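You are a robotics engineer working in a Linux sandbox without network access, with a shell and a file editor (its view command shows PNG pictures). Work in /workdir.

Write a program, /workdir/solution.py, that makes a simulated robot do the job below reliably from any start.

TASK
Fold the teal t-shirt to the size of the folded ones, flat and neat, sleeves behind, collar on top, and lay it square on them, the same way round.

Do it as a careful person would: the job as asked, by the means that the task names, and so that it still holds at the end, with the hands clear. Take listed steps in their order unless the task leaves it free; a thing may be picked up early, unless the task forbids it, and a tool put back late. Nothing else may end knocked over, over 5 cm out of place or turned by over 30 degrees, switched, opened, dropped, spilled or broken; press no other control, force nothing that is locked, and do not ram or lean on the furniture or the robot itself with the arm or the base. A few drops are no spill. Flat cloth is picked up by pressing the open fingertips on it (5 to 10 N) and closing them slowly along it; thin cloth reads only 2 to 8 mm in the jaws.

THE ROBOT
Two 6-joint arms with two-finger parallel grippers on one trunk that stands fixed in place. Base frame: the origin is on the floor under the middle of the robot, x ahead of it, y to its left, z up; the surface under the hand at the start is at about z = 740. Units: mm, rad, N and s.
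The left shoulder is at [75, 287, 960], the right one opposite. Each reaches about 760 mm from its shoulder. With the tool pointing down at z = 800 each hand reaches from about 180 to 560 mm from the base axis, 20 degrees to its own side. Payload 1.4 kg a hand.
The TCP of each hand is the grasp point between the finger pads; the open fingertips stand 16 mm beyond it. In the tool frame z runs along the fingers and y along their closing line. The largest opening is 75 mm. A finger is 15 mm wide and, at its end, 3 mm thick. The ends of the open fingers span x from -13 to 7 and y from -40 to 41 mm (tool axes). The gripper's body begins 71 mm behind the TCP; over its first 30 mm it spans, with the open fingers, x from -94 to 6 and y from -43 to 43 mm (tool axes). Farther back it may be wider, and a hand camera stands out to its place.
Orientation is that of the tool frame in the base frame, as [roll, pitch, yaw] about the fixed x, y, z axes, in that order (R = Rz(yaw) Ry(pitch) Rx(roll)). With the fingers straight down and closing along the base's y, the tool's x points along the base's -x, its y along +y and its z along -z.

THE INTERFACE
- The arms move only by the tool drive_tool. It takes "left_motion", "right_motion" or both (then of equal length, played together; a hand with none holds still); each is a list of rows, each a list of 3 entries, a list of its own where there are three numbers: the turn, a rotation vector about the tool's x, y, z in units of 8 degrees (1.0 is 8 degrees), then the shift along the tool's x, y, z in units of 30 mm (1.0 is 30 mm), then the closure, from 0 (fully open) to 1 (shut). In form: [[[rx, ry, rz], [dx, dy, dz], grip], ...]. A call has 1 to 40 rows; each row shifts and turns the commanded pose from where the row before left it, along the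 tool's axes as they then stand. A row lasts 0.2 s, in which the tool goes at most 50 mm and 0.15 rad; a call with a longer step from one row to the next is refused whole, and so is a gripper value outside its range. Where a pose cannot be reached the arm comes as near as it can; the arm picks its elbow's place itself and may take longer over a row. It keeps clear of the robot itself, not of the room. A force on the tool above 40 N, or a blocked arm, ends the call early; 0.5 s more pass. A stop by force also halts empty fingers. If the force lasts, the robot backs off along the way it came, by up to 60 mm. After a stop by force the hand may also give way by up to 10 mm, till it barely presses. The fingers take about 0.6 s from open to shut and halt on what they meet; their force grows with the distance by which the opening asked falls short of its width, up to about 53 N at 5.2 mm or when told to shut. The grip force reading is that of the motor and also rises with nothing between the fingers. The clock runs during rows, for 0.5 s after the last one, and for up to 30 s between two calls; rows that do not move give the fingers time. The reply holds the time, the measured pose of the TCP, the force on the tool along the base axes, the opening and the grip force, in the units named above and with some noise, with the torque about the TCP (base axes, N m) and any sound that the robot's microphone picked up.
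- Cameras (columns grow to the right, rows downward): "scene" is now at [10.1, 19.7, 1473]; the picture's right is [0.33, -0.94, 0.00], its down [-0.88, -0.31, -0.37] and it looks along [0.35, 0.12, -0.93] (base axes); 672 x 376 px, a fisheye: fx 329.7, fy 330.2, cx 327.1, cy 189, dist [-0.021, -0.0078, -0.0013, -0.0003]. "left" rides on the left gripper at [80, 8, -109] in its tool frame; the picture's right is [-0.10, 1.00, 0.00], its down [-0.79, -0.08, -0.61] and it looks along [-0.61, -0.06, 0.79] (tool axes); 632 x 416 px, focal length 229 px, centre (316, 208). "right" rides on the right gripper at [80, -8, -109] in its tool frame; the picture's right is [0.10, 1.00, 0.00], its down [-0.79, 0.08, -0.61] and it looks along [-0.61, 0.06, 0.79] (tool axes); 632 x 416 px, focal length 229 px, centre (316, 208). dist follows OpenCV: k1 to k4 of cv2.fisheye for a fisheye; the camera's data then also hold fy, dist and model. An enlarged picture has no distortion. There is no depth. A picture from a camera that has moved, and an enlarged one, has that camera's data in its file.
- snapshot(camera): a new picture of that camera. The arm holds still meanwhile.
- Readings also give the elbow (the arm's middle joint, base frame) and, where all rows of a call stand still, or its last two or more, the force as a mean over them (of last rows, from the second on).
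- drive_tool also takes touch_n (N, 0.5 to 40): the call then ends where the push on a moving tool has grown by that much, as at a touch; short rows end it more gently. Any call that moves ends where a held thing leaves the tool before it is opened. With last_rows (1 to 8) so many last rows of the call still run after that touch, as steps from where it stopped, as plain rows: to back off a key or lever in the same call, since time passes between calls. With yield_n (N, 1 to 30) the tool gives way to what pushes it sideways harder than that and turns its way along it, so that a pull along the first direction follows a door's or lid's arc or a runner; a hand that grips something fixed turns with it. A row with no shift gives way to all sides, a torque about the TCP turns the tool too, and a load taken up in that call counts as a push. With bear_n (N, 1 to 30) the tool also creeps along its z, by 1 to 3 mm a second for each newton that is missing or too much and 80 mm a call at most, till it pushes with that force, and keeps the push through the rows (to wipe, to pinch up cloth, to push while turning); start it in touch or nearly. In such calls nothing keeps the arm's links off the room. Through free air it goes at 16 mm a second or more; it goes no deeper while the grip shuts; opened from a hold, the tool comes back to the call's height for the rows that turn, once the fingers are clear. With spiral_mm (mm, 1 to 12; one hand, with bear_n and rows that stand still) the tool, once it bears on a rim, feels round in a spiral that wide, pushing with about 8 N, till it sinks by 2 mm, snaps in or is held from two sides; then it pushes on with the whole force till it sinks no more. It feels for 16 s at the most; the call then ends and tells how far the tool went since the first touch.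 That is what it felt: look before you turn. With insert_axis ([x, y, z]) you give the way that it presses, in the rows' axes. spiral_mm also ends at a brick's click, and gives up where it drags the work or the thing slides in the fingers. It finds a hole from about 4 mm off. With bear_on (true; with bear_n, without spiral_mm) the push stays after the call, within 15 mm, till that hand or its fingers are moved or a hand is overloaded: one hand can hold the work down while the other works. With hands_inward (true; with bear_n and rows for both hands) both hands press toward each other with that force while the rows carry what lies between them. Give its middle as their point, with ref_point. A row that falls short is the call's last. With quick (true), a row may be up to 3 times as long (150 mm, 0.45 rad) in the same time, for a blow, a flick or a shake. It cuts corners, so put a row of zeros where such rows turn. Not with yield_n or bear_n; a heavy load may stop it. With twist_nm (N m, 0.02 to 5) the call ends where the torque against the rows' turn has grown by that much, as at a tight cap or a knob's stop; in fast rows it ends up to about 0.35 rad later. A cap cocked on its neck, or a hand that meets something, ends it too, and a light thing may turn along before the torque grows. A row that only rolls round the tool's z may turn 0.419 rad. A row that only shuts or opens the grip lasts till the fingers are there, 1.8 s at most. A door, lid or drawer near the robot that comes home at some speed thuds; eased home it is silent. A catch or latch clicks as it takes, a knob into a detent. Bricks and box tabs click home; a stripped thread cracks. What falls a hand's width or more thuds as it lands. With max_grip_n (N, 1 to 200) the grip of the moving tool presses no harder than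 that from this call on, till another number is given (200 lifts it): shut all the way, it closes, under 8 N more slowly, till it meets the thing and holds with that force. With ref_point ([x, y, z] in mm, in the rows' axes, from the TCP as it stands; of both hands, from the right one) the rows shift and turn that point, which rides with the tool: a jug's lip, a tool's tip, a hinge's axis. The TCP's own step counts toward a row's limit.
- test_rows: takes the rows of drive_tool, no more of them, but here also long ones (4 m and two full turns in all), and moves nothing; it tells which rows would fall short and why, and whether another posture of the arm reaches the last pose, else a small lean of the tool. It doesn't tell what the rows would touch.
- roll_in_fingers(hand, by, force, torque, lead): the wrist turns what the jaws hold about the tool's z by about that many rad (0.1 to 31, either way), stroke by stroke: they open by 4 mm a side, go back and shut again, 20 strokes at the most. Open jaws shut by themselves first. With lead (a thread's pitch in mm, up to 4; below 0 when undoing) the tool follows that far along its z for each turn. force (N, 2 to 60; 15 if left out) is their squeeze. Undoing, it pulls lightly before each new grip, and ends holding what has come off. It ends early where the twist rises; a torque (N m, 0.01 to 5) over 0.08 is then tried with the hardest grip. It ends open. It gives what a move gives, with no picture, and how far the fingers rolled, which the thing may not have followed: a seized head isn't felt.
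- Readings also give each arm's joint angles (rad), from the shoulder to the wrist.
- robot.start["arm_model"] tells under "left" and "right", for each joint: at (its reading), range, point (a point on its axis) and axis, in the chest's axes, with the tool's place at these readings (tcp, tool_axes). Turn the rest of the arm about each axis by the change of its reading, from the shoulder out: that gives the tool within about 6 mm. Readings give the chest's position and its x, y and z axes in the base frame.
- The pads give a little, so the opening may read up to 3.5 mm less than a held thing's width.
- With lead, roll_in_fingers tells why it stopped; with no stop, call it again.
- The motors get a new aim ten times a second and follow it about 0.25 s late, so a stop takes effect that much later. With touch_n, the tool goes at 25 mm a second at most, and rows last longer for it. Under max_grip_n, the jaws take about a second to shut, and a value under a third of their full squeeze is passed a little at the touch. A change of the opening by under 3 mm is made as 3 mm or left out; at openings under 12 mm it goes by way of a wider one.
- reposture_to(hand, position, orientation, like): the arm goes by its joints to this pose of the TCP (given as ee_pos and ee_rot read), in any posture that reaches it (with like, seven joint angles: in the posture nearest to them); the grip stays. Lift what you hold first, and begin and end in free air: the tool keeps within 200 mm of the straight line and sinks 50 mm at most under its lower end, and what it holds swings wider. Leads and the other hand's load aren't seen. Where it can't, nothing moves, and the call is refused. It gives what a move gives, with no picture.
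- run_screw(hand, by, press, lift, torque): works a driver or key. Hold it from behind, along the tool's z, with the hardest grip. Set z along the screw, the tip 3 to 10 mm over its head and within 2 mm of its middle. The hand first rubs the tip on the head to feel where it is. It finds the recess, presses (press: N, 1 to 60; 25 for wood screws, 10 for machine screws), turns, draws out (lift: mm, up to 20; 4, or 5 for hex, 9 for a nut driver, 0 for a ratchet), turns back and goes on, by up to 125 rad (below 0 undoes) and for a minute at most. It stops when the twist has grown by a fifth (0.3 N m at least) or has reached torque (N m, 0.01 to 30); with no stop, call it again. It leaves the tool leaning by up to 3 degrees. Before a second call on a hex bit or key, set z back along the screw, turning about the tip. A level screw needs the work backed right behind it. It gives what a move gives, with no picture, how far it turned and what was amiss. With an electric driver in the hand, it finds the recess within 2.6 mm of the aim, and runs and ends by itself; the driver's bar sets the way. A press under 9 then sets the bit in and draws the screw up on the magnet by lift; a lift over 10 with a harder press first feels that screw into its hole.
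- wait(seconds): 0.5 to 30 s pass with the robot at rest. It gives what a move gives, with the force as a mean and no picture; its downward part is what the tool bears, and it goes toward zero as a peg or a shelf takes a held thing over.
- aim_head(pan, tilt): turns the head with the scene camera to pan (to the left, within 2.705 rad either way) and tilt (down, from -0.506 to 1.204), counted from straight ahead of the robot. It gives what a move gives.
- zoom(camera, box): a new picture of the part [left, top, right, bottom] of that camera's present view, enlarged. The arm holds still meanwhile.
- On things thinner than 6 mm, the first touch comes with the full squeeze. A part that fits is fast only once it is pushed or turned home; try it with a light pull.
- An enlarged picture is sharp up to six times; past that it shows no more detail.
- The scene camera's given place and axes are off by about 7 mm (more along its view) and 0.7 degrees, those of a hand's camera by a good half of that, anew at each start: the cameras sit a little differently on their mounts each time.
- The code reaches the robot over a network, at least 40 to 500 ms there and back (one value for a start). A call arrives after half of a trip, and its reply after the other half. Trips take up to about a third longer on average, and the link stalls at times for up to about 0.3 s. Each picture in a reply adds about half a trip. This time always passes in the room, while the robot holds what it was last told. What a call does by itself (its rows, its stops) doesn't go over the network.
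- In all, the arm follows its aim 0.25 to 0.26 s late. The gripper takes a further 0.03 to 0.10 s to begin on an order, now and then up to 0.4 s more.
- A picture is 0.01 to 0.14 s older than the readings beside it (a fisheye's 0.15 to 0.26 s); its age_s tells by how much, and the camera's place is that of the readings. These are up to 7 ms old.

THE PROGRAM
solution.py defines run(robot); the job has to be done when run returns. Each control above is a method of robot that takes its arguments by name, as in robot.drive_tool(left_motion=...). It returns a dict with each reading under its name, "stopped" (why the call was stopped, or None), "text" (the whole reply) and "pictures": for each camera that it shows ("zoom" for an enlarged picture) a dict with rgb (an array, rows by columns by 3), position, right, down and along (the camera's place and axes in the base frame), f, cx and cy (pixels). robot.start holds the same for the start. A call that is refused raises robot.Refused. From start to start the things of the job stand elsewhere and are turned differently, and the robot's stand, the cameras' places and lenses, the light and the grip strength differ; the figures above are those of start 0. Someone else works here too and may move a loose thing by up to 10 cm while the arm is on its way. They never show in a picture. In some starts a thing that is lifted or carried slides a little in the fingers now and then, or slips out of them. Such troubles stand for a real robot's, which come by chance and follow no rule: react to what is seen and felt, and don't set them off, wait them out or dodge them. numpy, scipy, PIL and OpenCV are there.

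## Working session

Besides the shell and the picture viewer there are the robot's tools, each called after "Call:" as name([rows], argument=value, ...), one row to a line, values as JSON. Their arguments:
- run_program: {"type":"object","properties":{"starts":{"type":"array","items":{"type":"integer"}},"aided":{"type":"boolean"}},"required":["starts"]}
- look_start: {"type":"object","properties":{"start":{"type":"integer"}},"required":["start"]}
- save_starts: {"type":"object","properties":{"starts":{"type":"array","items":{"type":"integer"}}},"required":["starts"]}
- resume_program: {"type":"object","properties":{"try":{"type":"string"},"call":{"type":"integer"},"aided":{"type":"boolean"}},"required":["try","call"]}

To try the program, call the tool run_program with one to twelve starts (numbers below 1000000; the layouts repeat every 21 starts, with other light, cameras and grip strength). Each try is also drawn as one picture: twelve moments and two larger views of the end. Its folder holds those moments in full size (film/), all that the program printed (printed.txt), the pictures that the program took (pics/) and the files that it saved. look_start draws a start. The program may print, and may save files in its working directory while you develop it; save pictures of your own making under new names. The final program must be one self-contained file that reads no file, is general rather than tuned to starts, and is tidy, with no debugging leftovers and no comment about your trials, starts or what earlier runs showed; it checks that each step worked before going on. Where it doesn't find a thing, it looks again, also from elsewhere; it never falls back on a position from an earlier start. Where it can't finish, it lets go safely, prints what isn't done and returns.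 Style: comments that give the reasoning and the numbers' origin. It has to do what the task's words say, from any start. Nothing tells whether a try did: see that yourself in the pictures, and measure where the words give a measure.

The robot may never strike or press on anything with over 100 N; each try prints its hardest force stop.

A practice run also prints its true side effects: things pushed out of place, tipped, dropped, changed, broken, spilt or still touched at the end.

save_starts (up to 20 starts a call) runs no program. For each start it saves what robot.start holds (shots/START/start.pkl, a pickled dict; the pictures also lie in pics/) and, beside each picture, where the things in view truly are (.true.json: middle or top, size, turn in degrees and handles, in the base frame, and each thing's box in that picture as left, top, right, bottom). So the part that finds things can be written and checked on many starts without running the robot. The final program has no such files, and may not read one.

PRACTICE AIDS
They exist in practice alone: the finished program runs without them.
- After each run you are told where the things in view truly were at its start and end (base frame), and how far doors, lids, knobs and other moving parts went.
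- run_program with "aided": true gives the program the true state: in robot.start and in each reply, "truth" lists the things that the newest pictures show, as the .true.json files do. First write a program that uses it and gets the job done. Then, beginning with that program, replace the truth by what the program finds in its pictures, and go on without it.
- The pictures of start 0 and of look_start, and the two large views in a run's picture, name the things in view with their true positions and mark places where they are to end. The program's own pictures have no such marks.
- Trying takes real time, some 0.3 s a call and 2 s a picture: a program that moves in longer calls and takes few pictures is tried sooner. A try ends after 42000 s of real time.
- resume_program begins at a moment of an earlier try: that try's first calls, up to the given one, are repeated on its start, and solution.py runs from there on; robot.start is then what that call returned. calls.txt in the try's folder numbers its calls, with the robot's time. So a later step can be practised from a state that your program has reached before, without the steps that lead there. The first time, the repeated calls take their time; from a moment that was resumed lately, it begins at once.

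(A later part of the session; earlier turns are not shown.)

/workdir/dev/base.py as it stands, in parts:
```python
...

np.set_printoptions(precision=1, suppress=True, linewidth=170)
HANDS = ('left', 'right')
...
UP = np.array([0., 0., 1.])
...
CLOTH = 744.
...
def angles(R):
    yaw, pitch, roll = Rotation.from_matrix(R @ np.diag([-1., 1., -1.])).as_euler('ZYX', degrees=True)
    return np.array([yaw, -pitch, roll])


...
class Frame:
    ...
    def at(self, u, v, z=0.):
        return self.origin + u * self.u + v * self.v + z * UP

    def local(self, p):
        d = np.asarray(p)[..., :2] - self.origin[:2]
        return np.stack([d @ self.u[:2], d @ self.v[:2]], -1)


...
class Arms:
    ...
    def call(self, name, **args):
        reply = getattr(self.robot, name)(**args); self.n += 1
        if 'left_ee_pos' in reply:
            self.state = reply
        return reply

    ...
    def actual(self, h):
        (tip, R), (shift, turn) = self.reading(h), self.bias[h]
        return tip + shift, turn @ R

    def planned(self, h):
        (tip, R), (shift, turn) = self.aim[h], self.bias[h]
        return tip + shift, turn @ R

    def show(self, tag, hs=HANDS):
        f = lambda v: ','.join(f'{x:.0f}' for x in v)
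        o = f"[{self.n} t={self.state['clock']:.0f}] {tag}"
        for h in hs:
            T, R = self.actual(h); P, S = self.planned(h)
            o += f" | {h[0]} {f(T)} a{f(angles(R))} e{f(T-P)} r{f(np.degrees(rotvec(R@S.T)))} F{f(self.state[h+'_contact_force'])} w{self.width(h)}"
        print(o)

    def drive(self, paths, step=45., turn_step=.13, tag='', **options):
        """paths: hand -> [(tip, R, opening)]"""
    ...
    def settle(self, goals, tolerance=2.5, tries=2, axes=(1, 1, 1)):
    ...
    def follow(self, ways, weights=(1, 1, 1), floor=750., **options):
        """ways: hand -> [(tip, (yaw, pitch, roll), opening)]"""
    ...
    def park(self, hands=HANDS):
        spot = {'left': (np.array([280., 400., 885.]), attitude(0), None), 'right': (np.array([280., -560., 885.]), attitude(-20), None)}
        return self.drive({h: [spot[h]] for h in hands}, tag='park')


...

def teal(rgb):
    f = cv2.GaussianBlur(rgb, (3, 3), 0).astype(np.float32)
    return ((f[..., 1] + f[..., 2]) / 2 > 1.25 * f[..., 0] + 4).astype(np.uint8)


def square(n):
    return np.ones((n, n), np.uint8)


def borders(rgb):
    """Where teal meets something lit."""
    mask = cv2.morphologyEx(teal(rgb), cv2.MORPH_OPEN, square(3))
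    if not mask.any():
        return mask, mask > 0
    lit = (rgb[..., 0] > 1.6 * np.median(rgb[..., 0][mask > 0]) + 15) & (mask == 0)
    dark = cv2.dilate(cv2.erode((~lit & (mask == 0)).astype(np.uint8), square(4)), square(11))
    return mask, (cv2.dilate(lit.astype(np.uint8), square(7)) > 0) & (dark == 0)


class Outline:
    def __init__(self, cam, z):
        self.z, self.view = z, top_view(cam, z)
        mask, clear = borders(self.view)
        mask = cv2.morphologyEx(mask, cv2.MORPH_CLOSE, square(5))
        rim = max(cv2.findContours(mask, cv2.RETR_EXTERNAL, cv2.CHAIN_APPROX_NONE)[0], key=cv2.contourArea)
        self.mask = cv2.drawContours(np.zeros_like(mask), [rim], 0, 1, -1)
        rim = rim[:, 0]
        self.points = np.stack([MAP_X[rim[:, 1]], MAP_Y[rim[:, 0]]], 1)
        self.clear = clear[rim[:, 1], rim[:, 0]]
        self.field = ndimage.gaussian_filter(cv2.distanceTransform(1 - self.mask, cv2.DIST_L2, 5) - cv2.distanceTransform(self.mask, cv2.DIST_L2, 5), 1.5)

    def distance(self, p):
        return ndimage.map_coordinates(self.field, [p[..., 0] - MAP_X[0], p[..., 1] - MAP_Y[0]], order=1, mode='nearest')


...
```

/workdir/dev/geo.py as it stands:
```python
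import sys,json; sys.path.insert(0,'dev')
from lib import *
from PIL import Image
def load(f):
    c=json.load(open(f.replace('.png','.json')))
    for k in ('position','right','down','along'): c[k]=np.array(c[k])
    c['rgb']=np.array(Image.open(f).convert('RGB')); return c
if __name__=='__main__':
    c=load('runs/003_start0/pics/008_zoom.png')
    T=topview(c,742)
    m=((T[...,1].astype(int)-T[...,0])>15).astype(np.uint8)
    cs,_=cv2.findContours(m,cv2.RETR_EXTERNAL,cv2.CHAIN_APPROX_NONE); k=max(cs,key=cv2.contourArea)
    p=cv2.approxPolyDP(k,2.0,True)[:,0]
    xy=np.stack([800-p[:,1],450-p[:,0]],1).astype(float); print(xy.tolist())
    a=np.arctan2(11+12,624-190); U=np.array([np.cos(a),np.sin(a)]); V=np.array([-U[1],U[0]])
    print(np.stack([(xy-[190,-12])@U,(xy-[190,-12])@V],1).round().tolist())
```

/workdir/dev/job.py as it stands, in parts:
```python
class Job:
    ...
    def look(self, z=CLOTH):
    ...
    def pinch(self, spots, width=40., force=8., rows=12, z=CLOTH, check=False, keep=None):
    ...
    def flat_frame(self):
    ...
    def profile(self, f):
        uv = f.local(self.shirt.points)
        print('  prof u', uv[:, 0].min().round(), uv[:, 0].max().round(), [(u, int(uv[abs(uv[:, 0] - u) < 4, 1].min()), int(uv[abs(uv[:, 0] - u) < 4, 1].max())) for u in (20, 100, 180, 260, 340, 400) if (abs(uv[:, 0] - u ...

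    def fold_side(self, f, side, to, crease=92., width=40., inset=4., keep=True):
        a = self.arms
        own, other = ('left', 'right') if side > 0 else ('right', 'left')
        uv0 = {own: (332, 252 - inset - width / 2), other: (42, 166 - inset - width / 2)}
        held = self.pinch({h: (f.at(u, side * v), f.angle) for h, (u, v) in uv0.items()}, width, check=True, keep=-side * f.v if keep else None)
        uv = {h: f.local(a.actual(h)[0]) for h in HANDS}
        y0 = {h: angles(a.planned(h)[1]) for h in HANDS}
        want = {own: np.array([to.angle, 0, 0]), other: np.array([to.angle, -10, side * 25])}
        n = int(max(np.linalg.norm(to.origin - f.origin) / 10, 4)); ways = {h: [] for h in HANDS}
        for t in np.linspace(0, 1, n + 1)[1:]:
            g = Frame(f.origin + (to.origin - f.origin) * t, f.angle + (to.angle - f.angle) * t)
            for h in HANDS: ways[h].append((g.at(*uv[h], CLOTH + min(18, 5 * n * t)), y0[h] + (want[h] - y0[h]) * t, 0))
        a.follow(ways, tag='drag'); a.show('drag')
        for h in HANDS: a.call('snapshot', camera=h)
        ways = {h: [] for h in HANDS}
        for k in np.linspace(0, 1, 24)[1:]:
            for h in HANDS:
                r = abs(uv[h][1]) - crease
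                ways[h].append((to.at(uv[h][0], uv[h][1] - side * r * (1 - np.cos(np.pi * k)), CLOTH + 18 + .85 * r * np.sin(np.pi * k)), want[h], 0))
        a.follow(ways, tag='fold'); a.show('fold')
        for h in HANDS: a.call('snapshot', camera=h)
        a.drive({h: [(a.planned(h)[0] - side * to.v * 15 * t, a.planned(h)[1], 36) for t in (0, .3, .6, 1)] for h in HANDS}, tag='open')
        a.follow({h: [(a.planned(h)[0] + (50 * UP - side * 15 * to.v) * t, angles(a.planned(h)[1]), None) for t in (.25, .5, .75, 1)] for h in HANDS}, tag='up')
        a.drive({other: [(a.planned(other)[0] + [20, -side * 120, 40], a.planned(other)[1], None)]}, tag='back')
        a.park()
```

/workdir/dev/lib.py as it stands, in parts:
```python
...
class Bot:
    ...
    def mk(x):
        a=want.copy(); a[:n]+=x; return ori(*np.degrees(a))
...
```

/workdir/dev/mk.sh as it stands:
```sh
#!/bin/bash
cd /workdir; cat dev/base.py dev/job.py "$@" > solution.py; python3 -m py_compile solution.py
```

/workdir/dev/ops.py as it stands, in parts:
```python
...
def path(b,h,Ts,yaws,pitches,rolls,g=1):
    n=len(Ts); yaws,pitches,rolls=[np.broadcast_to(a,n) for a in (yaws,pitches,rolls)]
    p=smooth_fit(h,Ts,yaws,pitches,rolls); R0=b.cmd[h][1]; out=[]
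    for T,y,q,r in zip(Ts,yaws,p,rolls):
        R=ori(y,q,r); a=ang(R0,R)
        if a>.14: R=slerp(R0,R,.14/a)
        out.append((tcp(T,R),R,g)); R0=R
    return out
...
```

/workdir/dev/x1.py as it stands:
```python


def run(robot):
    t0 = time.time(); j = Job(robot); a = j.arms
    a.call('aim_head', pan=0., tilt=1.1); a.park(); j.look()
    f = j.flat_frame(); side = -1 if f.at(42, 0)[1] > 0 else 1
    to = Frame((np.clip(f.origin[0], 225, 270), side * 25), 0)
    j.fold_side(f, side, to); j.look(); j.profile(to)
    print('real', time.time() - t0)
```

Call:
run_program(starts=[0,7,19])

```text
start 0: the program ran to its end; ended at 30 s after 24 calls; force stops 0; side effects: none; picture: runs/013_start0/film.png
truly, at the start (base frame, mm): teal t-shirt middle [421.0, 0.0, 742.0], its own corners (two of the hem, then the upper outer ends) [[199.0, -178.0, 742.0], [181.0, 154.0, 742.0], [523.0, 258.0, 743.0], [549.0, -246.0, 743.0]], the middle of its top edge [624.0, 11.0, 742.0], 100% lying open; folded white t-shirt middle [336.0, -409.0, 771.0], turned -73.0 degrees; folded yellow t-shirt middle [346.0, -398.0, 750.0], turned -75.0 degrees
truly, at the end (base frame, mm): teal t-shirt middle [440.0, 0.0, 745.0], its own corners (two of the hem, then the upper outer ends) [[203.0, -121.0, 742.0], [236.0, 92.0, 756.0], [564.0, 12.0, 757.0], [549.0, -212.0, 741.0]], the middle of its top edge [638.0, 39.0, 742.0], 74% lying open; folded white t-shirt middle [336.0, -409.0, 771.0], turned -73.0 degrees; folded yellow t-shirt middle [346.0, -398.0, 750.0], turned -75.0 degrees
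  flat [190.8 -20.5   0. ] 3.2 u 1.0 half 165.5 tips [337.2 258. ] [ 343.2 -259.1]
   reg d[ 1.7 -2.4  9.8] r[-2.8 -2.3 -0.8] miss 0.18 n152 sd[1.3 0.8 1.6][0.5 0.9 0.4]
   reg d[1.7 6.8 0.3] r[ 3.5 -3.5  2.1] miss 0.14 n59 sd[6.8 1.8 6. ][0.9 1.  0.7]
   reg d[ 3.8 -2.1 13.4] r[-3.4  0.5  0.3] miss 0.19 n90 sd[0.9 1.1 4.6][1.6 1.3 0.8]
   landed left [ 0.4  3.1 10.1] [ 3.6 -3.  -1. ] [ 3.2 -0.   0. ]
   landed right [-8.3 -2.4  6.9] [  2.8 -17.3   0. ] [  3.2 -15.2   0. ]
[13 t=15] PINCH | l 506,216,751 a3,-1,1 e0,0,0 r0,0,0 F-3,2,9 w3.6 | r 213,111,751 a2,-18,2 e0,0,0 r0,0,0 F3,5,9 w3.2
[14 t=17] drag | l 555,237,759 a1,4,-2 e2,-6,-3 r-1,-0,1 F-1,-1,1 w3.6 | r 258,144,750 a1,-9,21 e4,-11,-12 r-3,-3,1 F0,1,0 w2.9
[17 t=22] fold | l 554,-10,759 a2,19,-11 e1,-0,-3 r-0,0,0 F2,-0,1 w3.6 | r 263,73,756 a0,-9,22 e9,-6,-6 r-2,-3,0 F-1,-2,1 w2.9
[20 t=24] open | l 562,-16,764 a3,21,-13 e9,9,2 r-2,-2,0 F-2,1,2 w35.6 | r 262,69,755 a0,-9,22 e8,5,-7 r-2,-3,0 F1,2,-1 w36.0
    ! left hand out of reach, approached as far as the arm can: row 2 (row 2: the arm is stretched; short by 6.0 mm and 0.0 rad)
  prof u -18.0 431.0 [(20, -153, 75), (100, -155, 74), (180, -156, 74), (260, -216, 77), (340, -229, 83), (400, -116, 86)]
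real 232.05559730529785

start 7: the program ran to its end; ended at 39 s after 24 calls; force stops 0; side effects: none; picture: runs/013_start7/film.png
truly, at the start (base frame, mm): teal t-shirt middle [527.0, 133.0, 742.0], its own corners (two of the hem, then the upper outer ends) [[305.0, -46.0, 742.0], [287.0, 287.0, 742.0], [628.0, 391.0, 743.0], [655.0, -113.0, 743.0]], the middle of its top edge [730.0, 143.0, 742.0], 100% lying open; folded white t-shirt middle [458.0, -290.0, 771.0], turned -103.0 degrees; folded yellow t-shirt middle [468.0, -291.0, 750.0], turned -105.0 degrees
truly, at the end (base frame, mm): teal t-shirt middle [511.0, 4.0, 745.0], its own corners (two of the hem, then the upper outer ends) [[284.0, -59.0, 764.0], [288.0, 137.0, 742.0], [637.0, 210.0, 742.0], [629.0, -3.0, 761.0]], the middle of its top edge [708.0, -40.0, 742.0], 74% lying open; folded white t-shirt middle [458.0, -290.0, 771.0], turned -103.0 degrees; folded yellow t-shirt middle [468.0, -291.0, 750.0], turned -105.0 degrees
  flat [280.7 122.9   0. ] 3.6 u 13.0 half 163.4 tips [340.8 253.3] [ 346. -255.]
   landed right [16.6  4.2 -0.6] [ 3.9 31.9  0.5] [ 4.2 30.1  0.1]
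   landed left [ 1.  -1.  -1.5] [3.7 0.1 0.1] [ 3.6 -0.   0. ]
[13 t=18] pinch | r 655,-71,740 a4,34,1 e14,-9,-4 r0,-2,-0 F-1,-0,10 w19.0 | l 332,-12,742 a4,0,-1 e1,-13,-0 r-1,-0,0 F2,-2,10 w18.6
    ! right hand out of reach, approached as far as the arm can: row 6 (row 6: the arm is stretched; short by 1.0 mm and 0.0 rad)
[13 t=18] PINCH | r 655,-71,740 a4,34,1 e0,0,0 r0,0,0 F-1,-0,10 w19.0 | l 332,-12,742 a4,0,-1 e0,0,0 r0,0,0 F2,-2,10 w18.6
[14 t=22] drag | l 316,-154,755 a-0,-9,-23 e2,9,-7 r2,-1,-1 F-3,4,2 w2.9 | r 624,-245,749 a-1,19,1 e-7,-3,-13 r-1,2,-1 F-1,0,-1 w2.4
[17 t=28] fold | l 315,-65,758 a0,-10,-23 e1,6,-4 r2,-0,0 F-1,0,2 w2.9 | r 621,4,753 a0,32,13 e-10,-4,-9 r-2,3,0 F0,-1,2 w2.4
  prof u 13.0 444.0 [(20, -78, 164), (100, -79, 163), (180, -77, 162), (260, -76, 201), (340, -73, 243), (400, -69, 156)]
real 243.97845101356506

start 19: the program ran to its end; ended at 36 s after 25 calls; force stops 0; side effects: none; picture: runs/013_start19/film.png
truly, at the start (base frame, mm): teal t-shirt middle [416.0, -50.0, 742.0], its own corners (two of the hem, then the upper outer ends) [[199.0, -235.0, 742.0], [172.0, 97.0, 742.0], [510.0, 210.0, 743.0], [551.0, -293.0, 743.0]], the middle of its top edge [618.0, -34.0, 742.0], 100% lying open; folded white t-shirt middle [324.0, -491.0, 771.0], turned -79.0 degrees; folded yellow t-shirt middle [335.0, -479.0, 750.0], turned -82.0 degrees
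truly, at the end (base frame, mm): teal t-shirt middle [452.0, 1.0, 745.0], its own corners (two of the hem, then the upper outer ends) [[224.0, -126.0, 742.0], [242.0, 95.0, 761.0], [577.0, -2.0, 766.0], [565.0, -209.0, 742.0]], the middle of its top edge [649.0, 42.0, 742.0], 73% lying open; folded white t-shirt middle [324.0, -491.0, 771.0], turned -79.0 degrees; folded yellow t-shirt middle [335.0, -479.0, 750.0], turned -82.0 degrees
  flat [170.6 -80.5   0. ] 3.6 u 6.0 half 165.8 tips [340.2 257.7] [ 344.8 -258.6]
   reg d[ -3.6 -13.2   0.3] r[-0.1  1.6 -3.1] miss 0.19 n168 sd[1.2 0.8 1.5][0.5 1.  0.5]
   reg d[ -1.6 -13.9   4.4] r[-0.5  3.6 -3.4] miss 0.31 n141 sd[0.7 0.9 3. ][0.8 1.  0.7]
   landed left [ 2.8 -0.5  1.9] [ 3.7 -2.  -0.2] [ 3.6 -0.   0. ]
   landed right [-7.1 -1.7  2.9] [  2.9 -21.8  -0.3] [  3.  -21.    0.1]
[14 t=18] PINCH | l 486,156,741 a4,-1,1 e0,0,0 r0,0,0 F-4,3,9 w4.1 | r 190,52,747 a2,-24,1 e0,0,0 r0,0,0 F4,4,10 w4.1
[15 t=21] drag | l 555,237,756 a2,5,-1 e0,-4,-6 r-1,-0,2 F-5,0,0 w4.1 | r 258,148,753 a2,-9,22 e5,-8,-9 r-1,-3,2 F-2,-3,1 w4.1
[18 t=27] fold | l 559,-9,760 a2,20,-11 e4,-2,-2 r-0,-1,0 F-5,2,2 w4.1 | r 261,75,755 a1,-9,23 e9,-3,-7 r-1,-3,1 F-3,-2,1 w4.1
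  prof u -10.0 429.0 [(20, -161, 64), (100, -162, 68), (180, -163, 71), (260, -222, 73), (340, -234, 74), (400, -117, 74)]
real 237.54450035095215
```

```bash
cd /workdir; ls runs/013*/pics; cat > dev/sheet.py <<'E'
import sys,glob,os
from PIL import Image, ImageDraw
# usage: sheet.py w cols glob...
w,cols=int(sys.argv[1]),int(sys.argv[2])
files=[f for g in sys.argv[3:] for f in sorted(glob.glob('runs/'+g+'.png')) if '/000_' not in f]
ims=[Image.open(f).convert('RGB') for f in files]
ims=[i.resize((w,int(i.height*w/i.width)),Image.LANCZOS) for i in ims]
rows=[ims[i:i+cols] for i in range(0,len(ims),cols)]
W=Image.new('RGB',(w*min(cols,len(ims)),sum(max(i.height for i in r) for r in rows))); y=0;k=0
D=ImageDraw.Draw(W)
for r in rows:
    for j,i in enumerate(r):
        W.paste(i,(j*w,y)); D.text((j*w+3,y+3),'/'.join(files[k].split('/')[1::2])[:-4],fill=(255,255,0)); k+=1
    y+=max(i.height for i in r)
W.save('pics/sheet.png'); print(len(files),W.size)
E
python3 dev/sheet.py 460 3 '013*/pics/02*zoom' '013_start0/pics/*t' '013_start7/pics/00*t'
```

```text
runs/013_start0/pics:
000_left.json
000_left.png
000_right.json
000_right.png
000_scene.json
000_scene.png
003_scene.json
003_scene.png
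004_zoom.json
004_zoom.png
006_left.json
006_left.png
007_right.json
007_right.png
012_left.json
012_left.png
013_right.json
013_right.png
017_left.json
017_left.png
018_right.json
018_right.png
021_left.json
021_left.png
022_right.json
022_right.png
028_zoom.json
028_zoom.png

runs/013_start19/pics:
000_left.json
000_left.png
000_right.json
000_right.png
000_scene.json
000_scene.png
003_scene.json
003_scene.png
004_zoom.json
004_zoom.png
006_left.json
006_left.png
007_right.json
007_right.png
013_left.json
013_left.png
014_right.json
014_right.png
018_left.json
018_left.png
019_right.json
019_right.png
022_left.json
022_left.png
023_right.json
023_right.png
029_zoom.json
029_zoom.png

runs/013_start7/pics:
000_left.json
000_left.png
000_right.json
000_right.png
000_scene.json
000_scene.png
003_scene.json
003_scene.png
004_zoom.json
004_zoom.png
006_right.json
006_right.png
007_left.json
007_left.png
012_right.json
012_right.png
013_left.json
013_left.png
018_left.json
018_left.png
019_right.json
019_right.png
022_left.json
022_left.png
023_right.json
023_right.png
029_zoom.json
029_zoom.png
13 (1380, 1668)
```

View /workdir/pics/sheet.png

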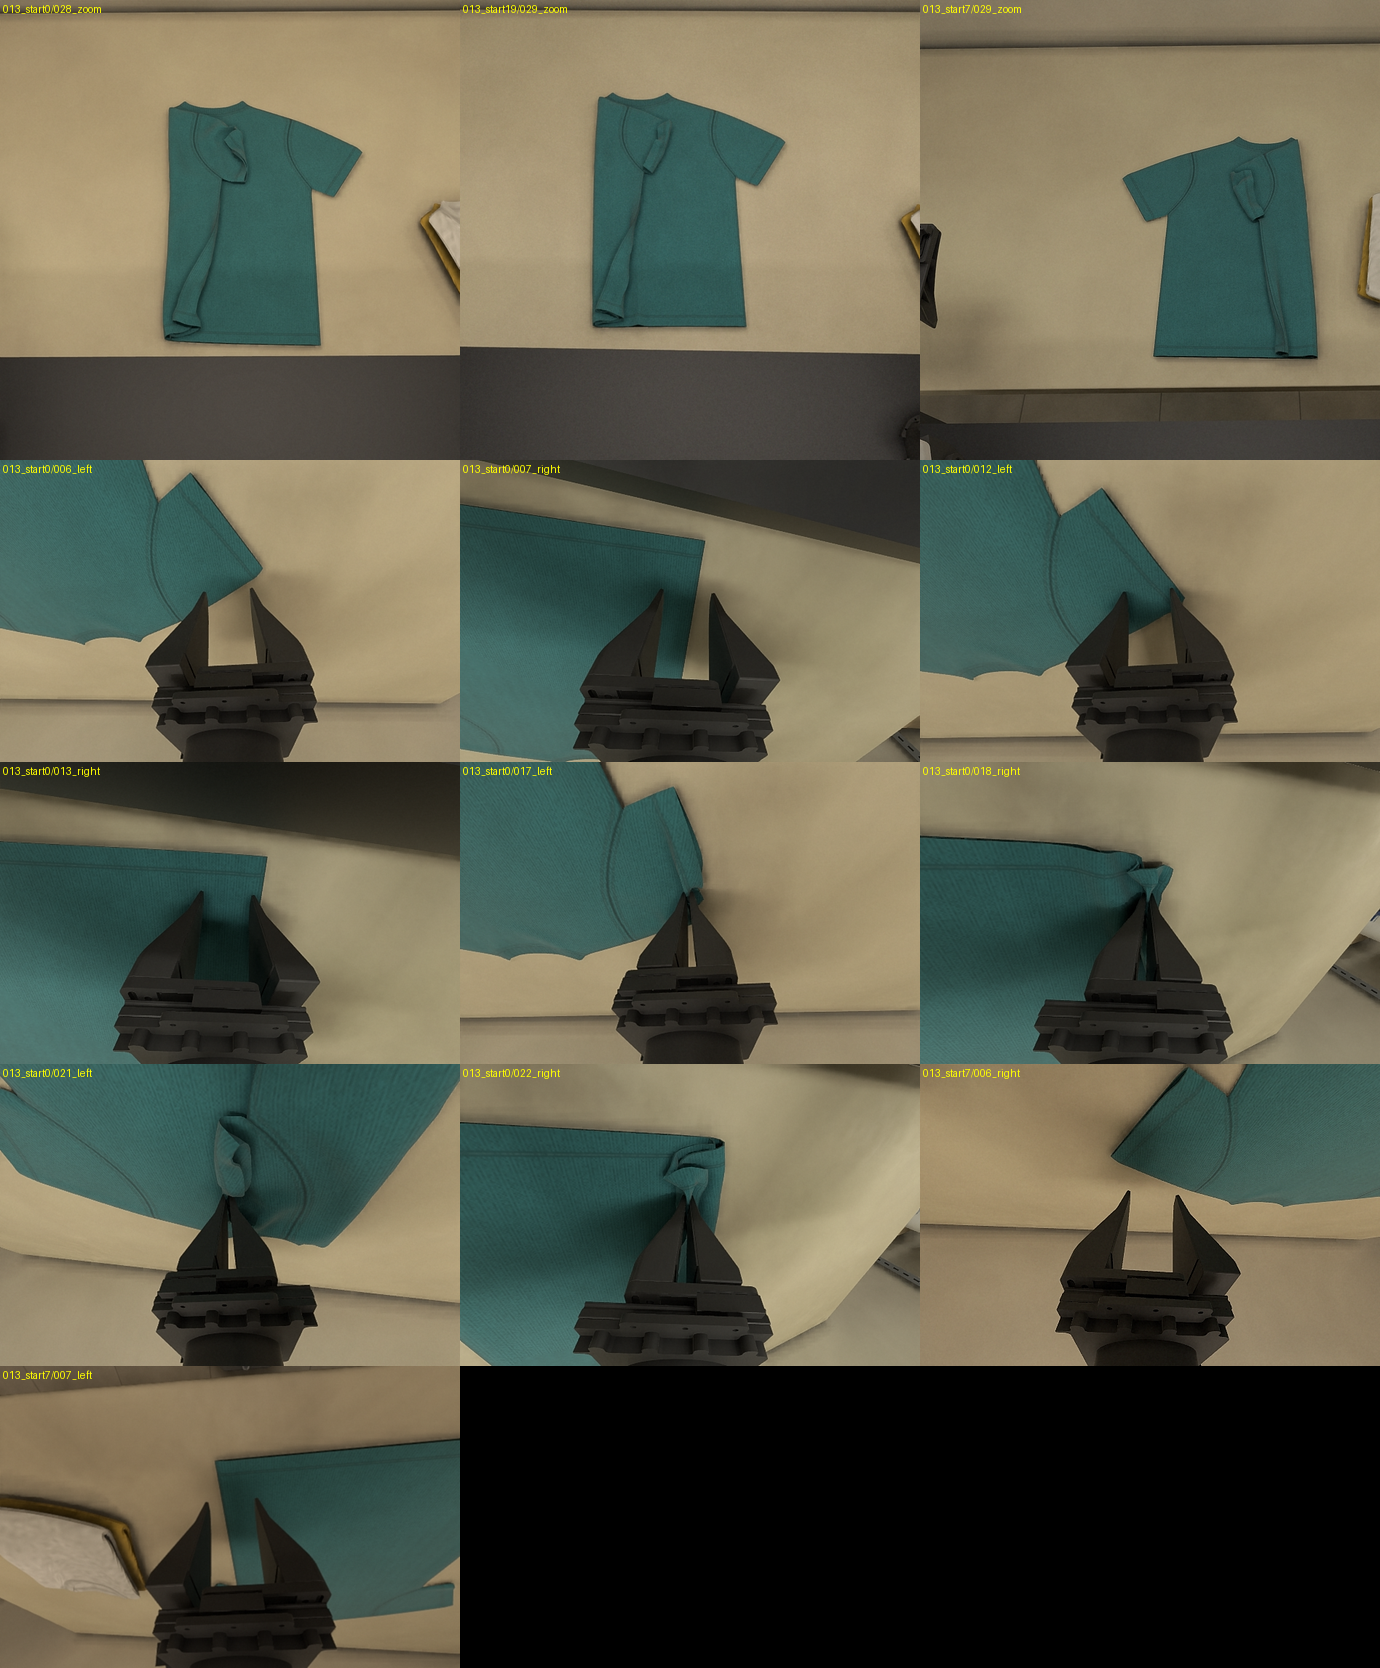

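```bash
cd /workdir
cp dev/old/lib.py dev/lib.py; python3 - <<'E'
import sys; sys.path.insert(0,'dev')
from geo import load
import solution as S, glob, numpy as np, cv2, pickle
for f in ['013_start7/pics/006_right','013_start7/pics/007_left','013_start0/pics/007_right','013_start0/pics/013_right']:
    c=load('runs/'+f+'.png'); m,cl=S.borders(c['rgb']); rgb=c['rgb']
    print(f,m.mean().round(2),cl.mean().round(2),np.median(rgb[m>0],0),rgb[330,316],rgb[150,200],rgb[150,500])
# colour statistics over all saved starts
for i in range(20):
    d=pickle.load(open(f'shots/{i}/start.pkl','rb')); o=f'{i}'
    for k,c in d['pictures'].items():
        rgb=c['rgb']; m=S.teal(rgb)>0
        if k!='scene':
            g=rgb[300:340,290:340].reshape(-1,3)
            o+=f" | {k[0]} teal{np.median(rgb[m],0).astype(int) if m.any() else 0} grip{np.median(g,0).astype(int)} max{np.percentile(g[:,0],95):.0f} bright{np.percentile(rgb[...,0],85):.0f}"
    print(o)
E
```

```text
013_start7/pics/006_right 0.18 0.59 [56. 88. 81.] [34 30 23] [158 137 101] [70 98 91]
013_start7/pics/007_left 0.2 0.53 [49. 78. 72.] [28 25 19] [141 120  89] [43 71 66]
013_start0/pics/007_right 0.3 0.34 [44. 78. 75.] [33 31 27] [36 68 64] [141 131 102]
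013_start0/pics/013_right 0.29 0.33 [43. 77. 73.] [39 38 35] [42 78 74] [154 145 115]
0 | r teal[44 82 78] grip[119 111  89] max148 bright166 | l teal[44 78 74] grip[34 31 27] max150 bright159
1 | r teal[45 82 80] grip[34 32 29] max163 bright163 | l teal[54 96 95] grip[42 39 35] max185 bright202
2 | r teal[47 87 83] grip[40 38 33] max172 bright183 | l teal[53 95 92] grip[44 41 38] max62 bright190
3 | r teal[49 87 82] grip[136 122  98] max170 bright167 | l teal[44 80 75] grip[35 32 28] max162 bright155
4 | r teal[41 71 67] grip[27 25 21] max131 bright142 | l teal[ 59 101  96] grip[45 41 35] max180 bright199
5 | r teal[43 77 72] grip[126 114  90] max148 bright154 | l teal[49 85 81] grip[38 34 30] max168 bright162
6 | r teal[53 80 67] grip[33 25 19] max56 bright174 | l teal[54 92 86] grip[111  98  78] max172 bright180
7 | r teal[52 87 79] grip[30 26 21] max166 bright167 | l teal[42 72 66] grip[94 82 63] max135 bright145
8 | r teal[ 58 113 111] grip[150 153 126] max193 bright189 | l teal[48 84 78] grip[36 33 28] max166 bright158
9 | r teal[47 80 74] grip[27 24 19] max150 bright153 | l teal[47 84 81] grip[33 31 27] max162 bright158
10 | r teal[51 83 74] grip[32 27 22] max182 bright178 | l teal[57 94 85] grip[111  94  68] max170 bright197
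11 | r teal[45 85 82] grip[93 89 74] max147 bright165 | l teal[36 69 67] grip[30 29 26] max140 bright136
12 | r teal[ 66 112 109] grip[42 38 33] max224 bright224 | l teal[53 91 89] grip[33 30 27] max58 bright181
13 | r teal[39 69 64] grip[33 30 25] max147 bright151 | l teal[40 73 70] grip[38 35 30] max151 bright163
14 | r teal[50 89 83] grip[46 42 35] max176 bright183 | l teal[51 94 90] grip[128 118  95] max181 bright194
15 | r teal[48 82 75] grip[30 26 20] max122 bright167 | l teal[45 78 73] grip[35 32 27] max163 bright157
16 | r teal[51 87 83] grip[30 26 22] max161 bright176 | l teal[55 93 88] grip[154 138 108] max179 bright184
17 | r teal[41 75 74] grip[25 24 23] max148 bright152 | l teal[40 76 76] grip[62 57 42] max151 bright154
18 | r teal[36 68 66] grip[23 22 19] max137 bright142 | l teal[60 99 91] grip[37 32 27] max183 bright198
19 | r teal[52 94 92] grip[34 32 28] max158 bright185 | l teal[51 95 93] grip[82 78 65] max180 bright175
```

```bash
cd /workdir; cat runs/013_start7/printed.txt | cut -c1-200 | head -12; python3 - <<'E'
import sys; sys.path.insert(0,'dev')
from geo import load
import solution as S, glob, numpy as np, cv2, pickle
ims=[]
for f in ['013_start7/pics/006_right','013_start7/pics/007_left','013_start0/pics/007_right','013_start0/pics/013_right']:
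    c=load('runs/'+f+'.png'); m,cl=S.borders(c['rgb']); rgb=c['rgb'].copy()
    rims = [k[:, 0] for k in cv2.findContours(m, cv2.RETR_EXTERNAL, cv2.CHAIN_APPROX_NONE)[0] if cv2.contourArea(k) > 200]
    p=np.vstack(rims); ok=cl[p[:,1],p[:,0]]; print(f,len(p),ok.sum())
    rgb[p[:,1],p[:,0]]=(255,0,0); rgb[p[ok,1],p[ok,0]]=(255,255,0); ims.append(rgb)
cv2.imwrite('pics/sheet.png',np.vstack([np.hstack(ims[:2]),np.hstack(ims[2:])])[...,::-1])
E
```

```text
  flat [280.7 122.9   0. ] 3.6 u 13.0 half 163.4 tips [340.8 253.3] [ 346. -255.]
   landed right [16.6  4.2 -0.6] [ 3.9 31.9  0.5] [ 4.2 30.1  0.1]
   landed left [ 1.  -1.  -1.5] [3.7 0.1 0.1] [ 3.6 -0.   0. ]
[13 t=18] pinch | r 655,-71,740 a4,34,1 e14,-9,-4 r0,-2,-0 F-1,-0,10 w19.0 | l 332,-12,742 a4,0,-1 e1,-13,-0 r-1,-0,0 F2,-2,10 w18.6
    ! right hand out of reach, approached as far as the arm can: row 6 (row 6: the arm is stretched; short by 1.0 mm and 0.0 rad)
[13 t=18] PINCH | r 655,-71,740 a4,34,1 e0,0,0 r0,0,0 F-1,-0,10 w19.0 | l 332,-12,742 a4,0,-1 e0,0,0 r0,0,0 F2,-2,10 w18.6
[14 t=22] drag | l 316,-154,755 a-0,-9,-23 e2,9,-7 r2,-1,-1 F-3,4,2 w2.9 | r 624,-245,749 a-1,19,1 e-7,-3,-13 r-1,2,-1 F-1,0,-1 w2.4
[17 t=28] fold | l 315,-65,758 a0,-10,-23 e1,6,-4 r2,-0,0 F-1,0,2 w2.9 | r 621,4,753 a0,32,13 e-10,-4,-9 r-2,3,0 F0,-1,2 w2.4
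  prof u 13.0 444.0 [(20, -78, 164), (100, -79, 163), (180, -77, 162), (260, -76, 201), (340, -73, 243), (400, -69, 156)]
real 243.97845101356506
013_start7/pics/006_right 1176 28
013_start7/pics/007_left 1209 80
013_start0/pics/007_right 1487 438
013_start0/pics/013_right 1506 409
```

View /workdir/pics/sheet.png

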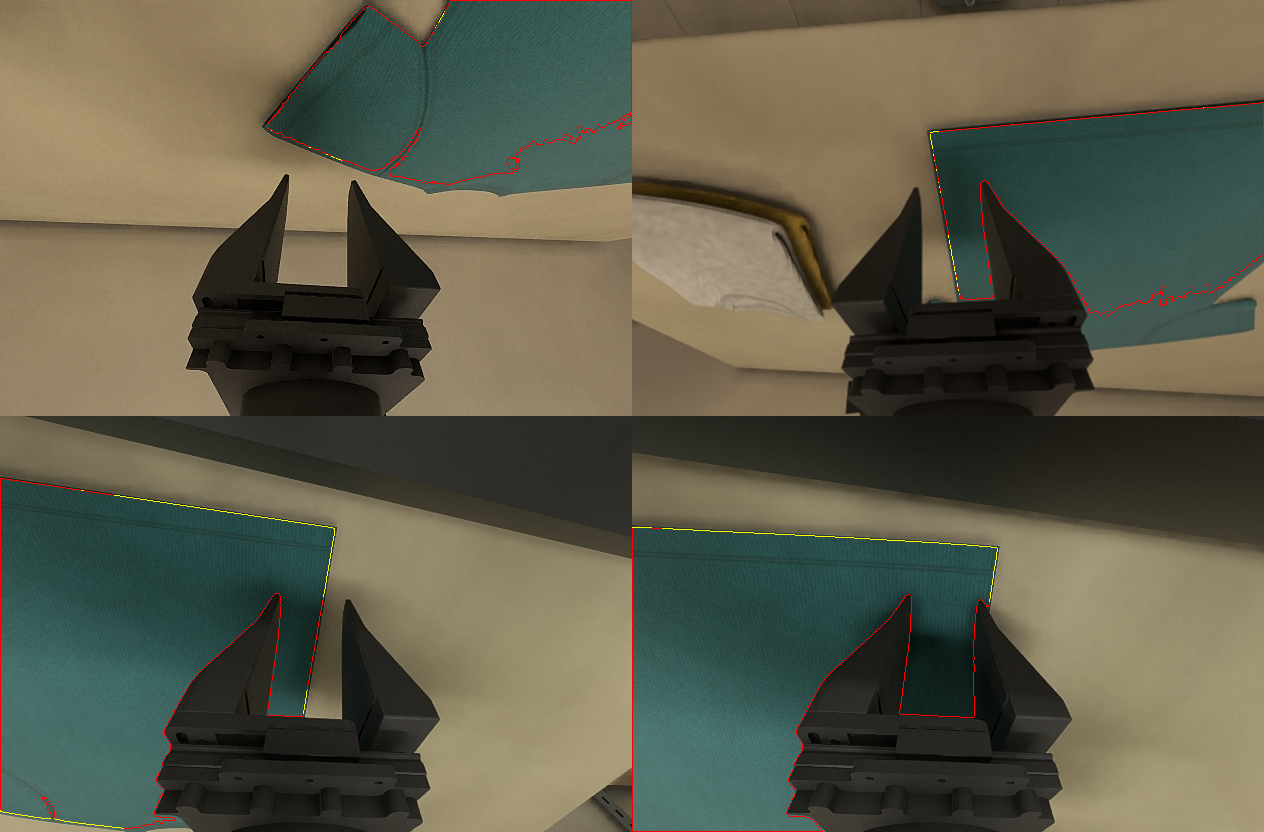

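```bash
cd /workdir; python3 - <<'E'
import re
s=open('dev/base.py').read()
i=s.index('def teal('); j=s.index('class Outline')
s=s[:i]+'''def square(n):
    return np.ones((n, n), np.uint8)


def segment(rgb):
    """Returns the teal mask and where nothing dark hides its border."""
    f = cv2.GaussianBlur(rgb, (3, 3), 0).astype(np.float32)
    red, cool = f[..., 0], (f[..., 1] + f[..., 2]) / 2
    table = red > .75 * np.percentile(red[red > 0], 90)
    mask = cool > 1.36 * np.median(cool[table] / red[table]) * red + 3
    dark = ~mask & (red < .42 * np.median(red[table]))
    dark = cv2.dilate(cv2.erode(dark.astype(np.uint8), square(7)), square(21))
    return cv2.morphologyEx(mask.astype(np.uint8), cv2.MORPH_OPEN, square(3)), dark == 0


'''+s[j:]
s=s.replace('borders(','segment(')
s=s.replace("np.set_printoptions(","""import os, builtins
START = int(os.getcwd().rsplit('start', 1)[1]) if 'start' in os.getcwd() and os.getcwd()[-1].isdigit() else 0
def print(*a):
    with open('log.txt', 'a') as f: builtins.print(*a, file=f)
def say(*a):
    print(*a); builtins.print(*a)
np.set_printoptions(""")
open('dev/base.py','w').write(s)
E
dev/mk.sh dev/x1.py; python3 - <<'E'
import sys; sys.path.insert(0,'dev')
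from geo import load
import solution as S, glob, numpy as np, cv2, pickle
ims=[]
cs=[load('runs/'+f+'.png') for f in ['013_start7/pics/006_right','013_start7/pics/007_left','013_start0/pics/007_right']]
for i,k in ((6,'right'),(8,'right'),(18,'left'),(12,'right'),(13,'right'),(17,'right')): cs.append(pickle.load(open(f'shots/{i}/start.pkl','rb'))['pictures'][k])
for c in cs:
    m,cl=S.segment(c['rgb']); rgb=c['rgb'].copy()
    rims = [k[:, 0] for k in cv2.findContours(m, cv2.RETR_EXTERNAL, cv2.CHAIN_APPROX_NONE)[0] if cv2.contourArea(k) > 50]
    p=np.vstack(rims); ok=cl[p[:,1],p[:,0]]
    rgb[p[:,1],p[:,0]]=(255,0,0); rgb[p[ok,1],p[ok,0]]=(255,255,0); ims.append(cv2.resize(rgb,(474,312),interpolation=cv2.INTER_AREA))
cv2.imwrite('pics/sheet.png',np.vstack([np.hstack(ims[k:k+3]) for k in (0,3,6)])[...,::-1])
E
cat runs/013_start0/calls.txt | head -8 | cut -c1-200
```

```text
1 1.3 s aim_head
2 3.6 s drive_tool
3 3.7 s snapshot
4 4.0 s zoom
5 7.8 s drive_tool
6 7.9 s snapshot
7 8.0 s snapshot
8 9.2 s drive_tool
```

View /workdir/pics/sheet.png

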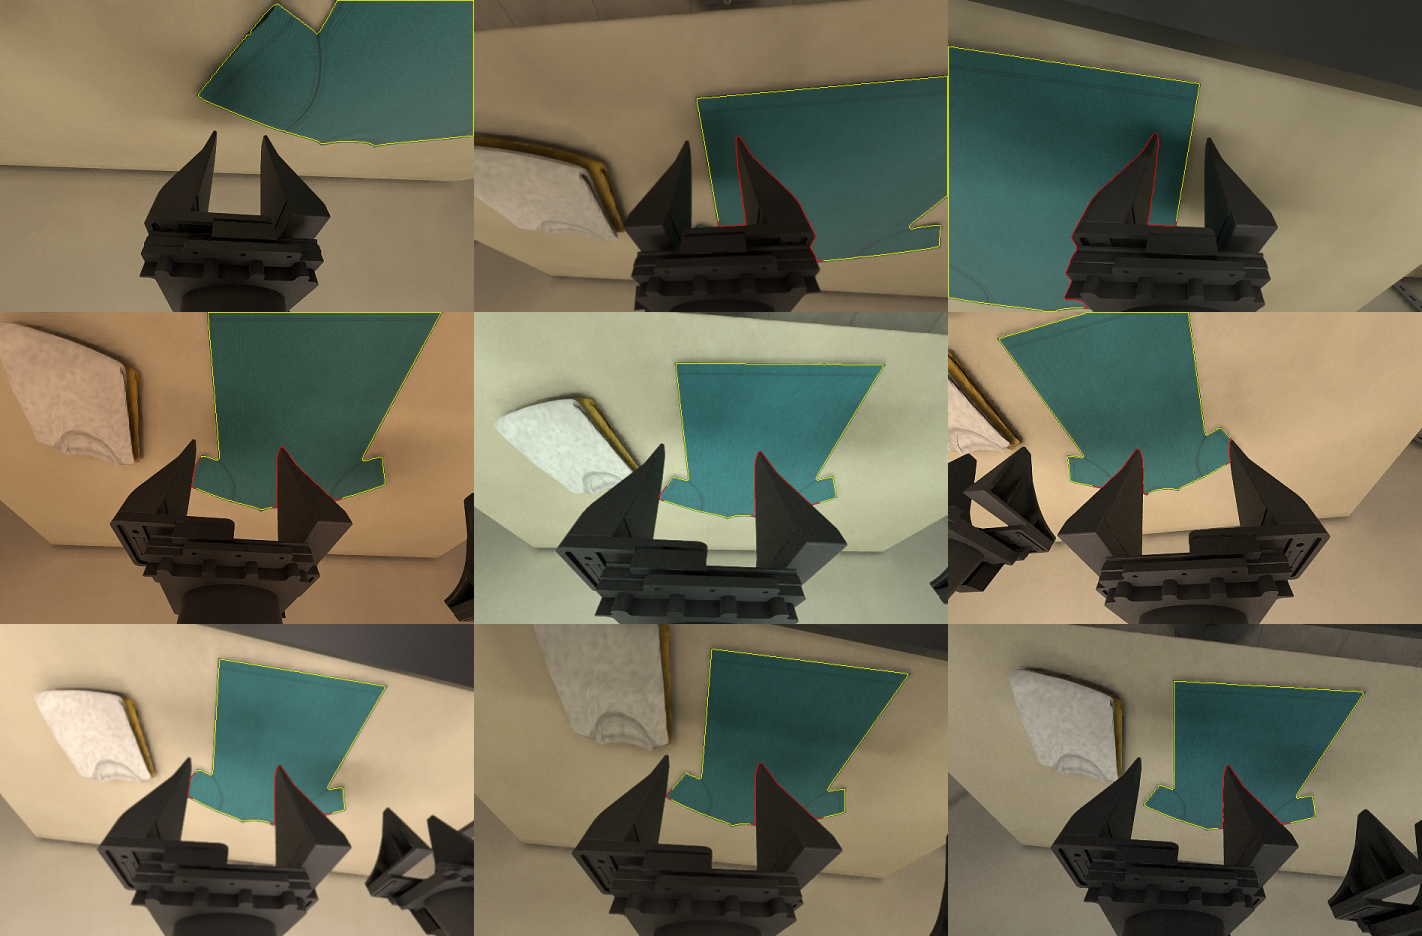

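```bash
cd /workdir; python3 - <<'E'
s=open('dev/job.py').read()
i=s.index('    def fold_side')
s=s[:i]+'''    def fold_side(self, f, side, to, crease=110., width=40., inset=4., keep=True, release='A', lean=25):
        a = self.arms
        own, other = ('left', 'right') if side > 0 else ('right', 'left')
        uv0 = {own: (332, 252 - inset - width / 2), other: (42, 166 - inset - width / 2)}
        held = self.pinch({h: (f.at(u, side * v), f.angle) for h, (u, v) in uv0.items()}, width, keep=-side * f.v if keep else None)
        say('w', a.width(own), a.width(other))
        uv = {h: f.local(a.actual(h)[0]) - [0, 0 if keep else side * (width - 4) / 2] for h in HANDS}
        y0 = {h: angles(a.planned(h)[1]) for h in HANDS}
        want = {own: np.array([to.angle, 0, 0]), other: np.array([to.angle, -10, side * lean])}
        n = int(max(np.linalg.norm(to.origin - f.origin) / 10, 4)); ways = {h: [] for h in HANDS}
        for t in np.linspace(0, 1, n + 1)[1:]:
            g = Frame(f.origin + (to.origin - f.origin) * t, f.angle + (to.angle - f.angle) * t)
            for h in HANDS: ways[h].append((g.at(*uv[h], CLOTH + min(18, 5 * n * t)), y0[h] + (want[h] - y0[h]) * t, 0))
        a.follow(ways, tag='drag'); a.show('drag')
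        ways = {h: [] for h in HANDS}
        r = {h: max(abs(uv[h][1]) - crease, 8) for h in HANDS}
        high = {'A': 18, 'B': 18, 'C': 22, 'D': 35}[release]
        for k in np.linspace(0, .75 if release == 'C' else 1, 20)[1:]:
            for h in HANDS:
                ways[h].append((to.at(uv[h][0], uv[h][1] - side * r[h] * (1 - np.cos(np.pi * k)), CLOTH + 18 + (high - 18) * k + (.85 * r[h] + 8) * np.sin(np.pi * k)), want[h], 0))
        a.follow(ways, tag='fold'); a.settle({h: (ways[h][-1][0], a.planned(h)[1]) for h in HANDS}, tries=1); a.show('fold')
        for h in HANDS: a.call('snapshot', camera=h)
        inward = -side * to.v
        if release == 'A':
            a.follow({h: [(a.planned(h)[0] + inward * 15 * t, angles(a.planned(h)[1]), 36) for t in (0, .3, .6, 1)] for h in HANDS}, tag='open')
        elif release == 'B':
            a.follow({h: [(a.planned(h)[0] + inward * 75 * t - 4 * UP, angles(a.planned(h)[1]), 36) for t in (0, 0, *np.linspace(.1, 1, 8))] for h in HANDS}, tag='open')
        else:
            a.follow({h: [(a.planned(h)[0] + inward * 70 * t - UP * t * (a.actual(h)[0][2] - CLOTH - 20), angles(a.planned(h)[1]), 30) for t in (0, *np.linspace(.1, 1, 7))] for h in HANDS}, tag='open')
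        a.show('opened')
        a.follow({h: [(a.planned(h)[0] + (50 * UP + 15 * inward) * t, angles(a.planned(h)[1]), None) for t in (.25, .5, .75, 1)] for h in HANDS}, tag='up')
        a.drive({other: [(a.planned(other)[0] + [20, -side * 120, 40], a.planned(other)[1], None)]}, tag='back')
        a.park()
'''
s=s.replace("print('  prof","say('  prof")
open('dev/job.py','w').write(s)
E
cat > dev/x1.py <<'E'


def run(robot):
    t0 = time.time(); j = Job(robot); a = j.arms
    k = START // 21
    a.call('aim_head', pan=0., tilt=1.1); a.park(); j.look()
    f = j.flat_frame(); side = 1
    to = Frame((np.clip(f.origin[0], 240, 270), side * 25), 0)
    width, inset, keep = [(40, 4, True), (28, 2, False), (40, -12, False)][k // 4]
    j.fold_side(f, side, to, width=width, inset=inset, keep=keep, release='ABCD'[k % 4]); j.look(); j.profile(to)
    say('real', round(time.time() - t0))
E
dev/mk.sh dev/x1.py; python3 -c "print([16+21*k for k in range(12)])"
```

```text
[16, 37, 58, 79, 100, 121, 142, 163, 184, 205, 226, 247]
```

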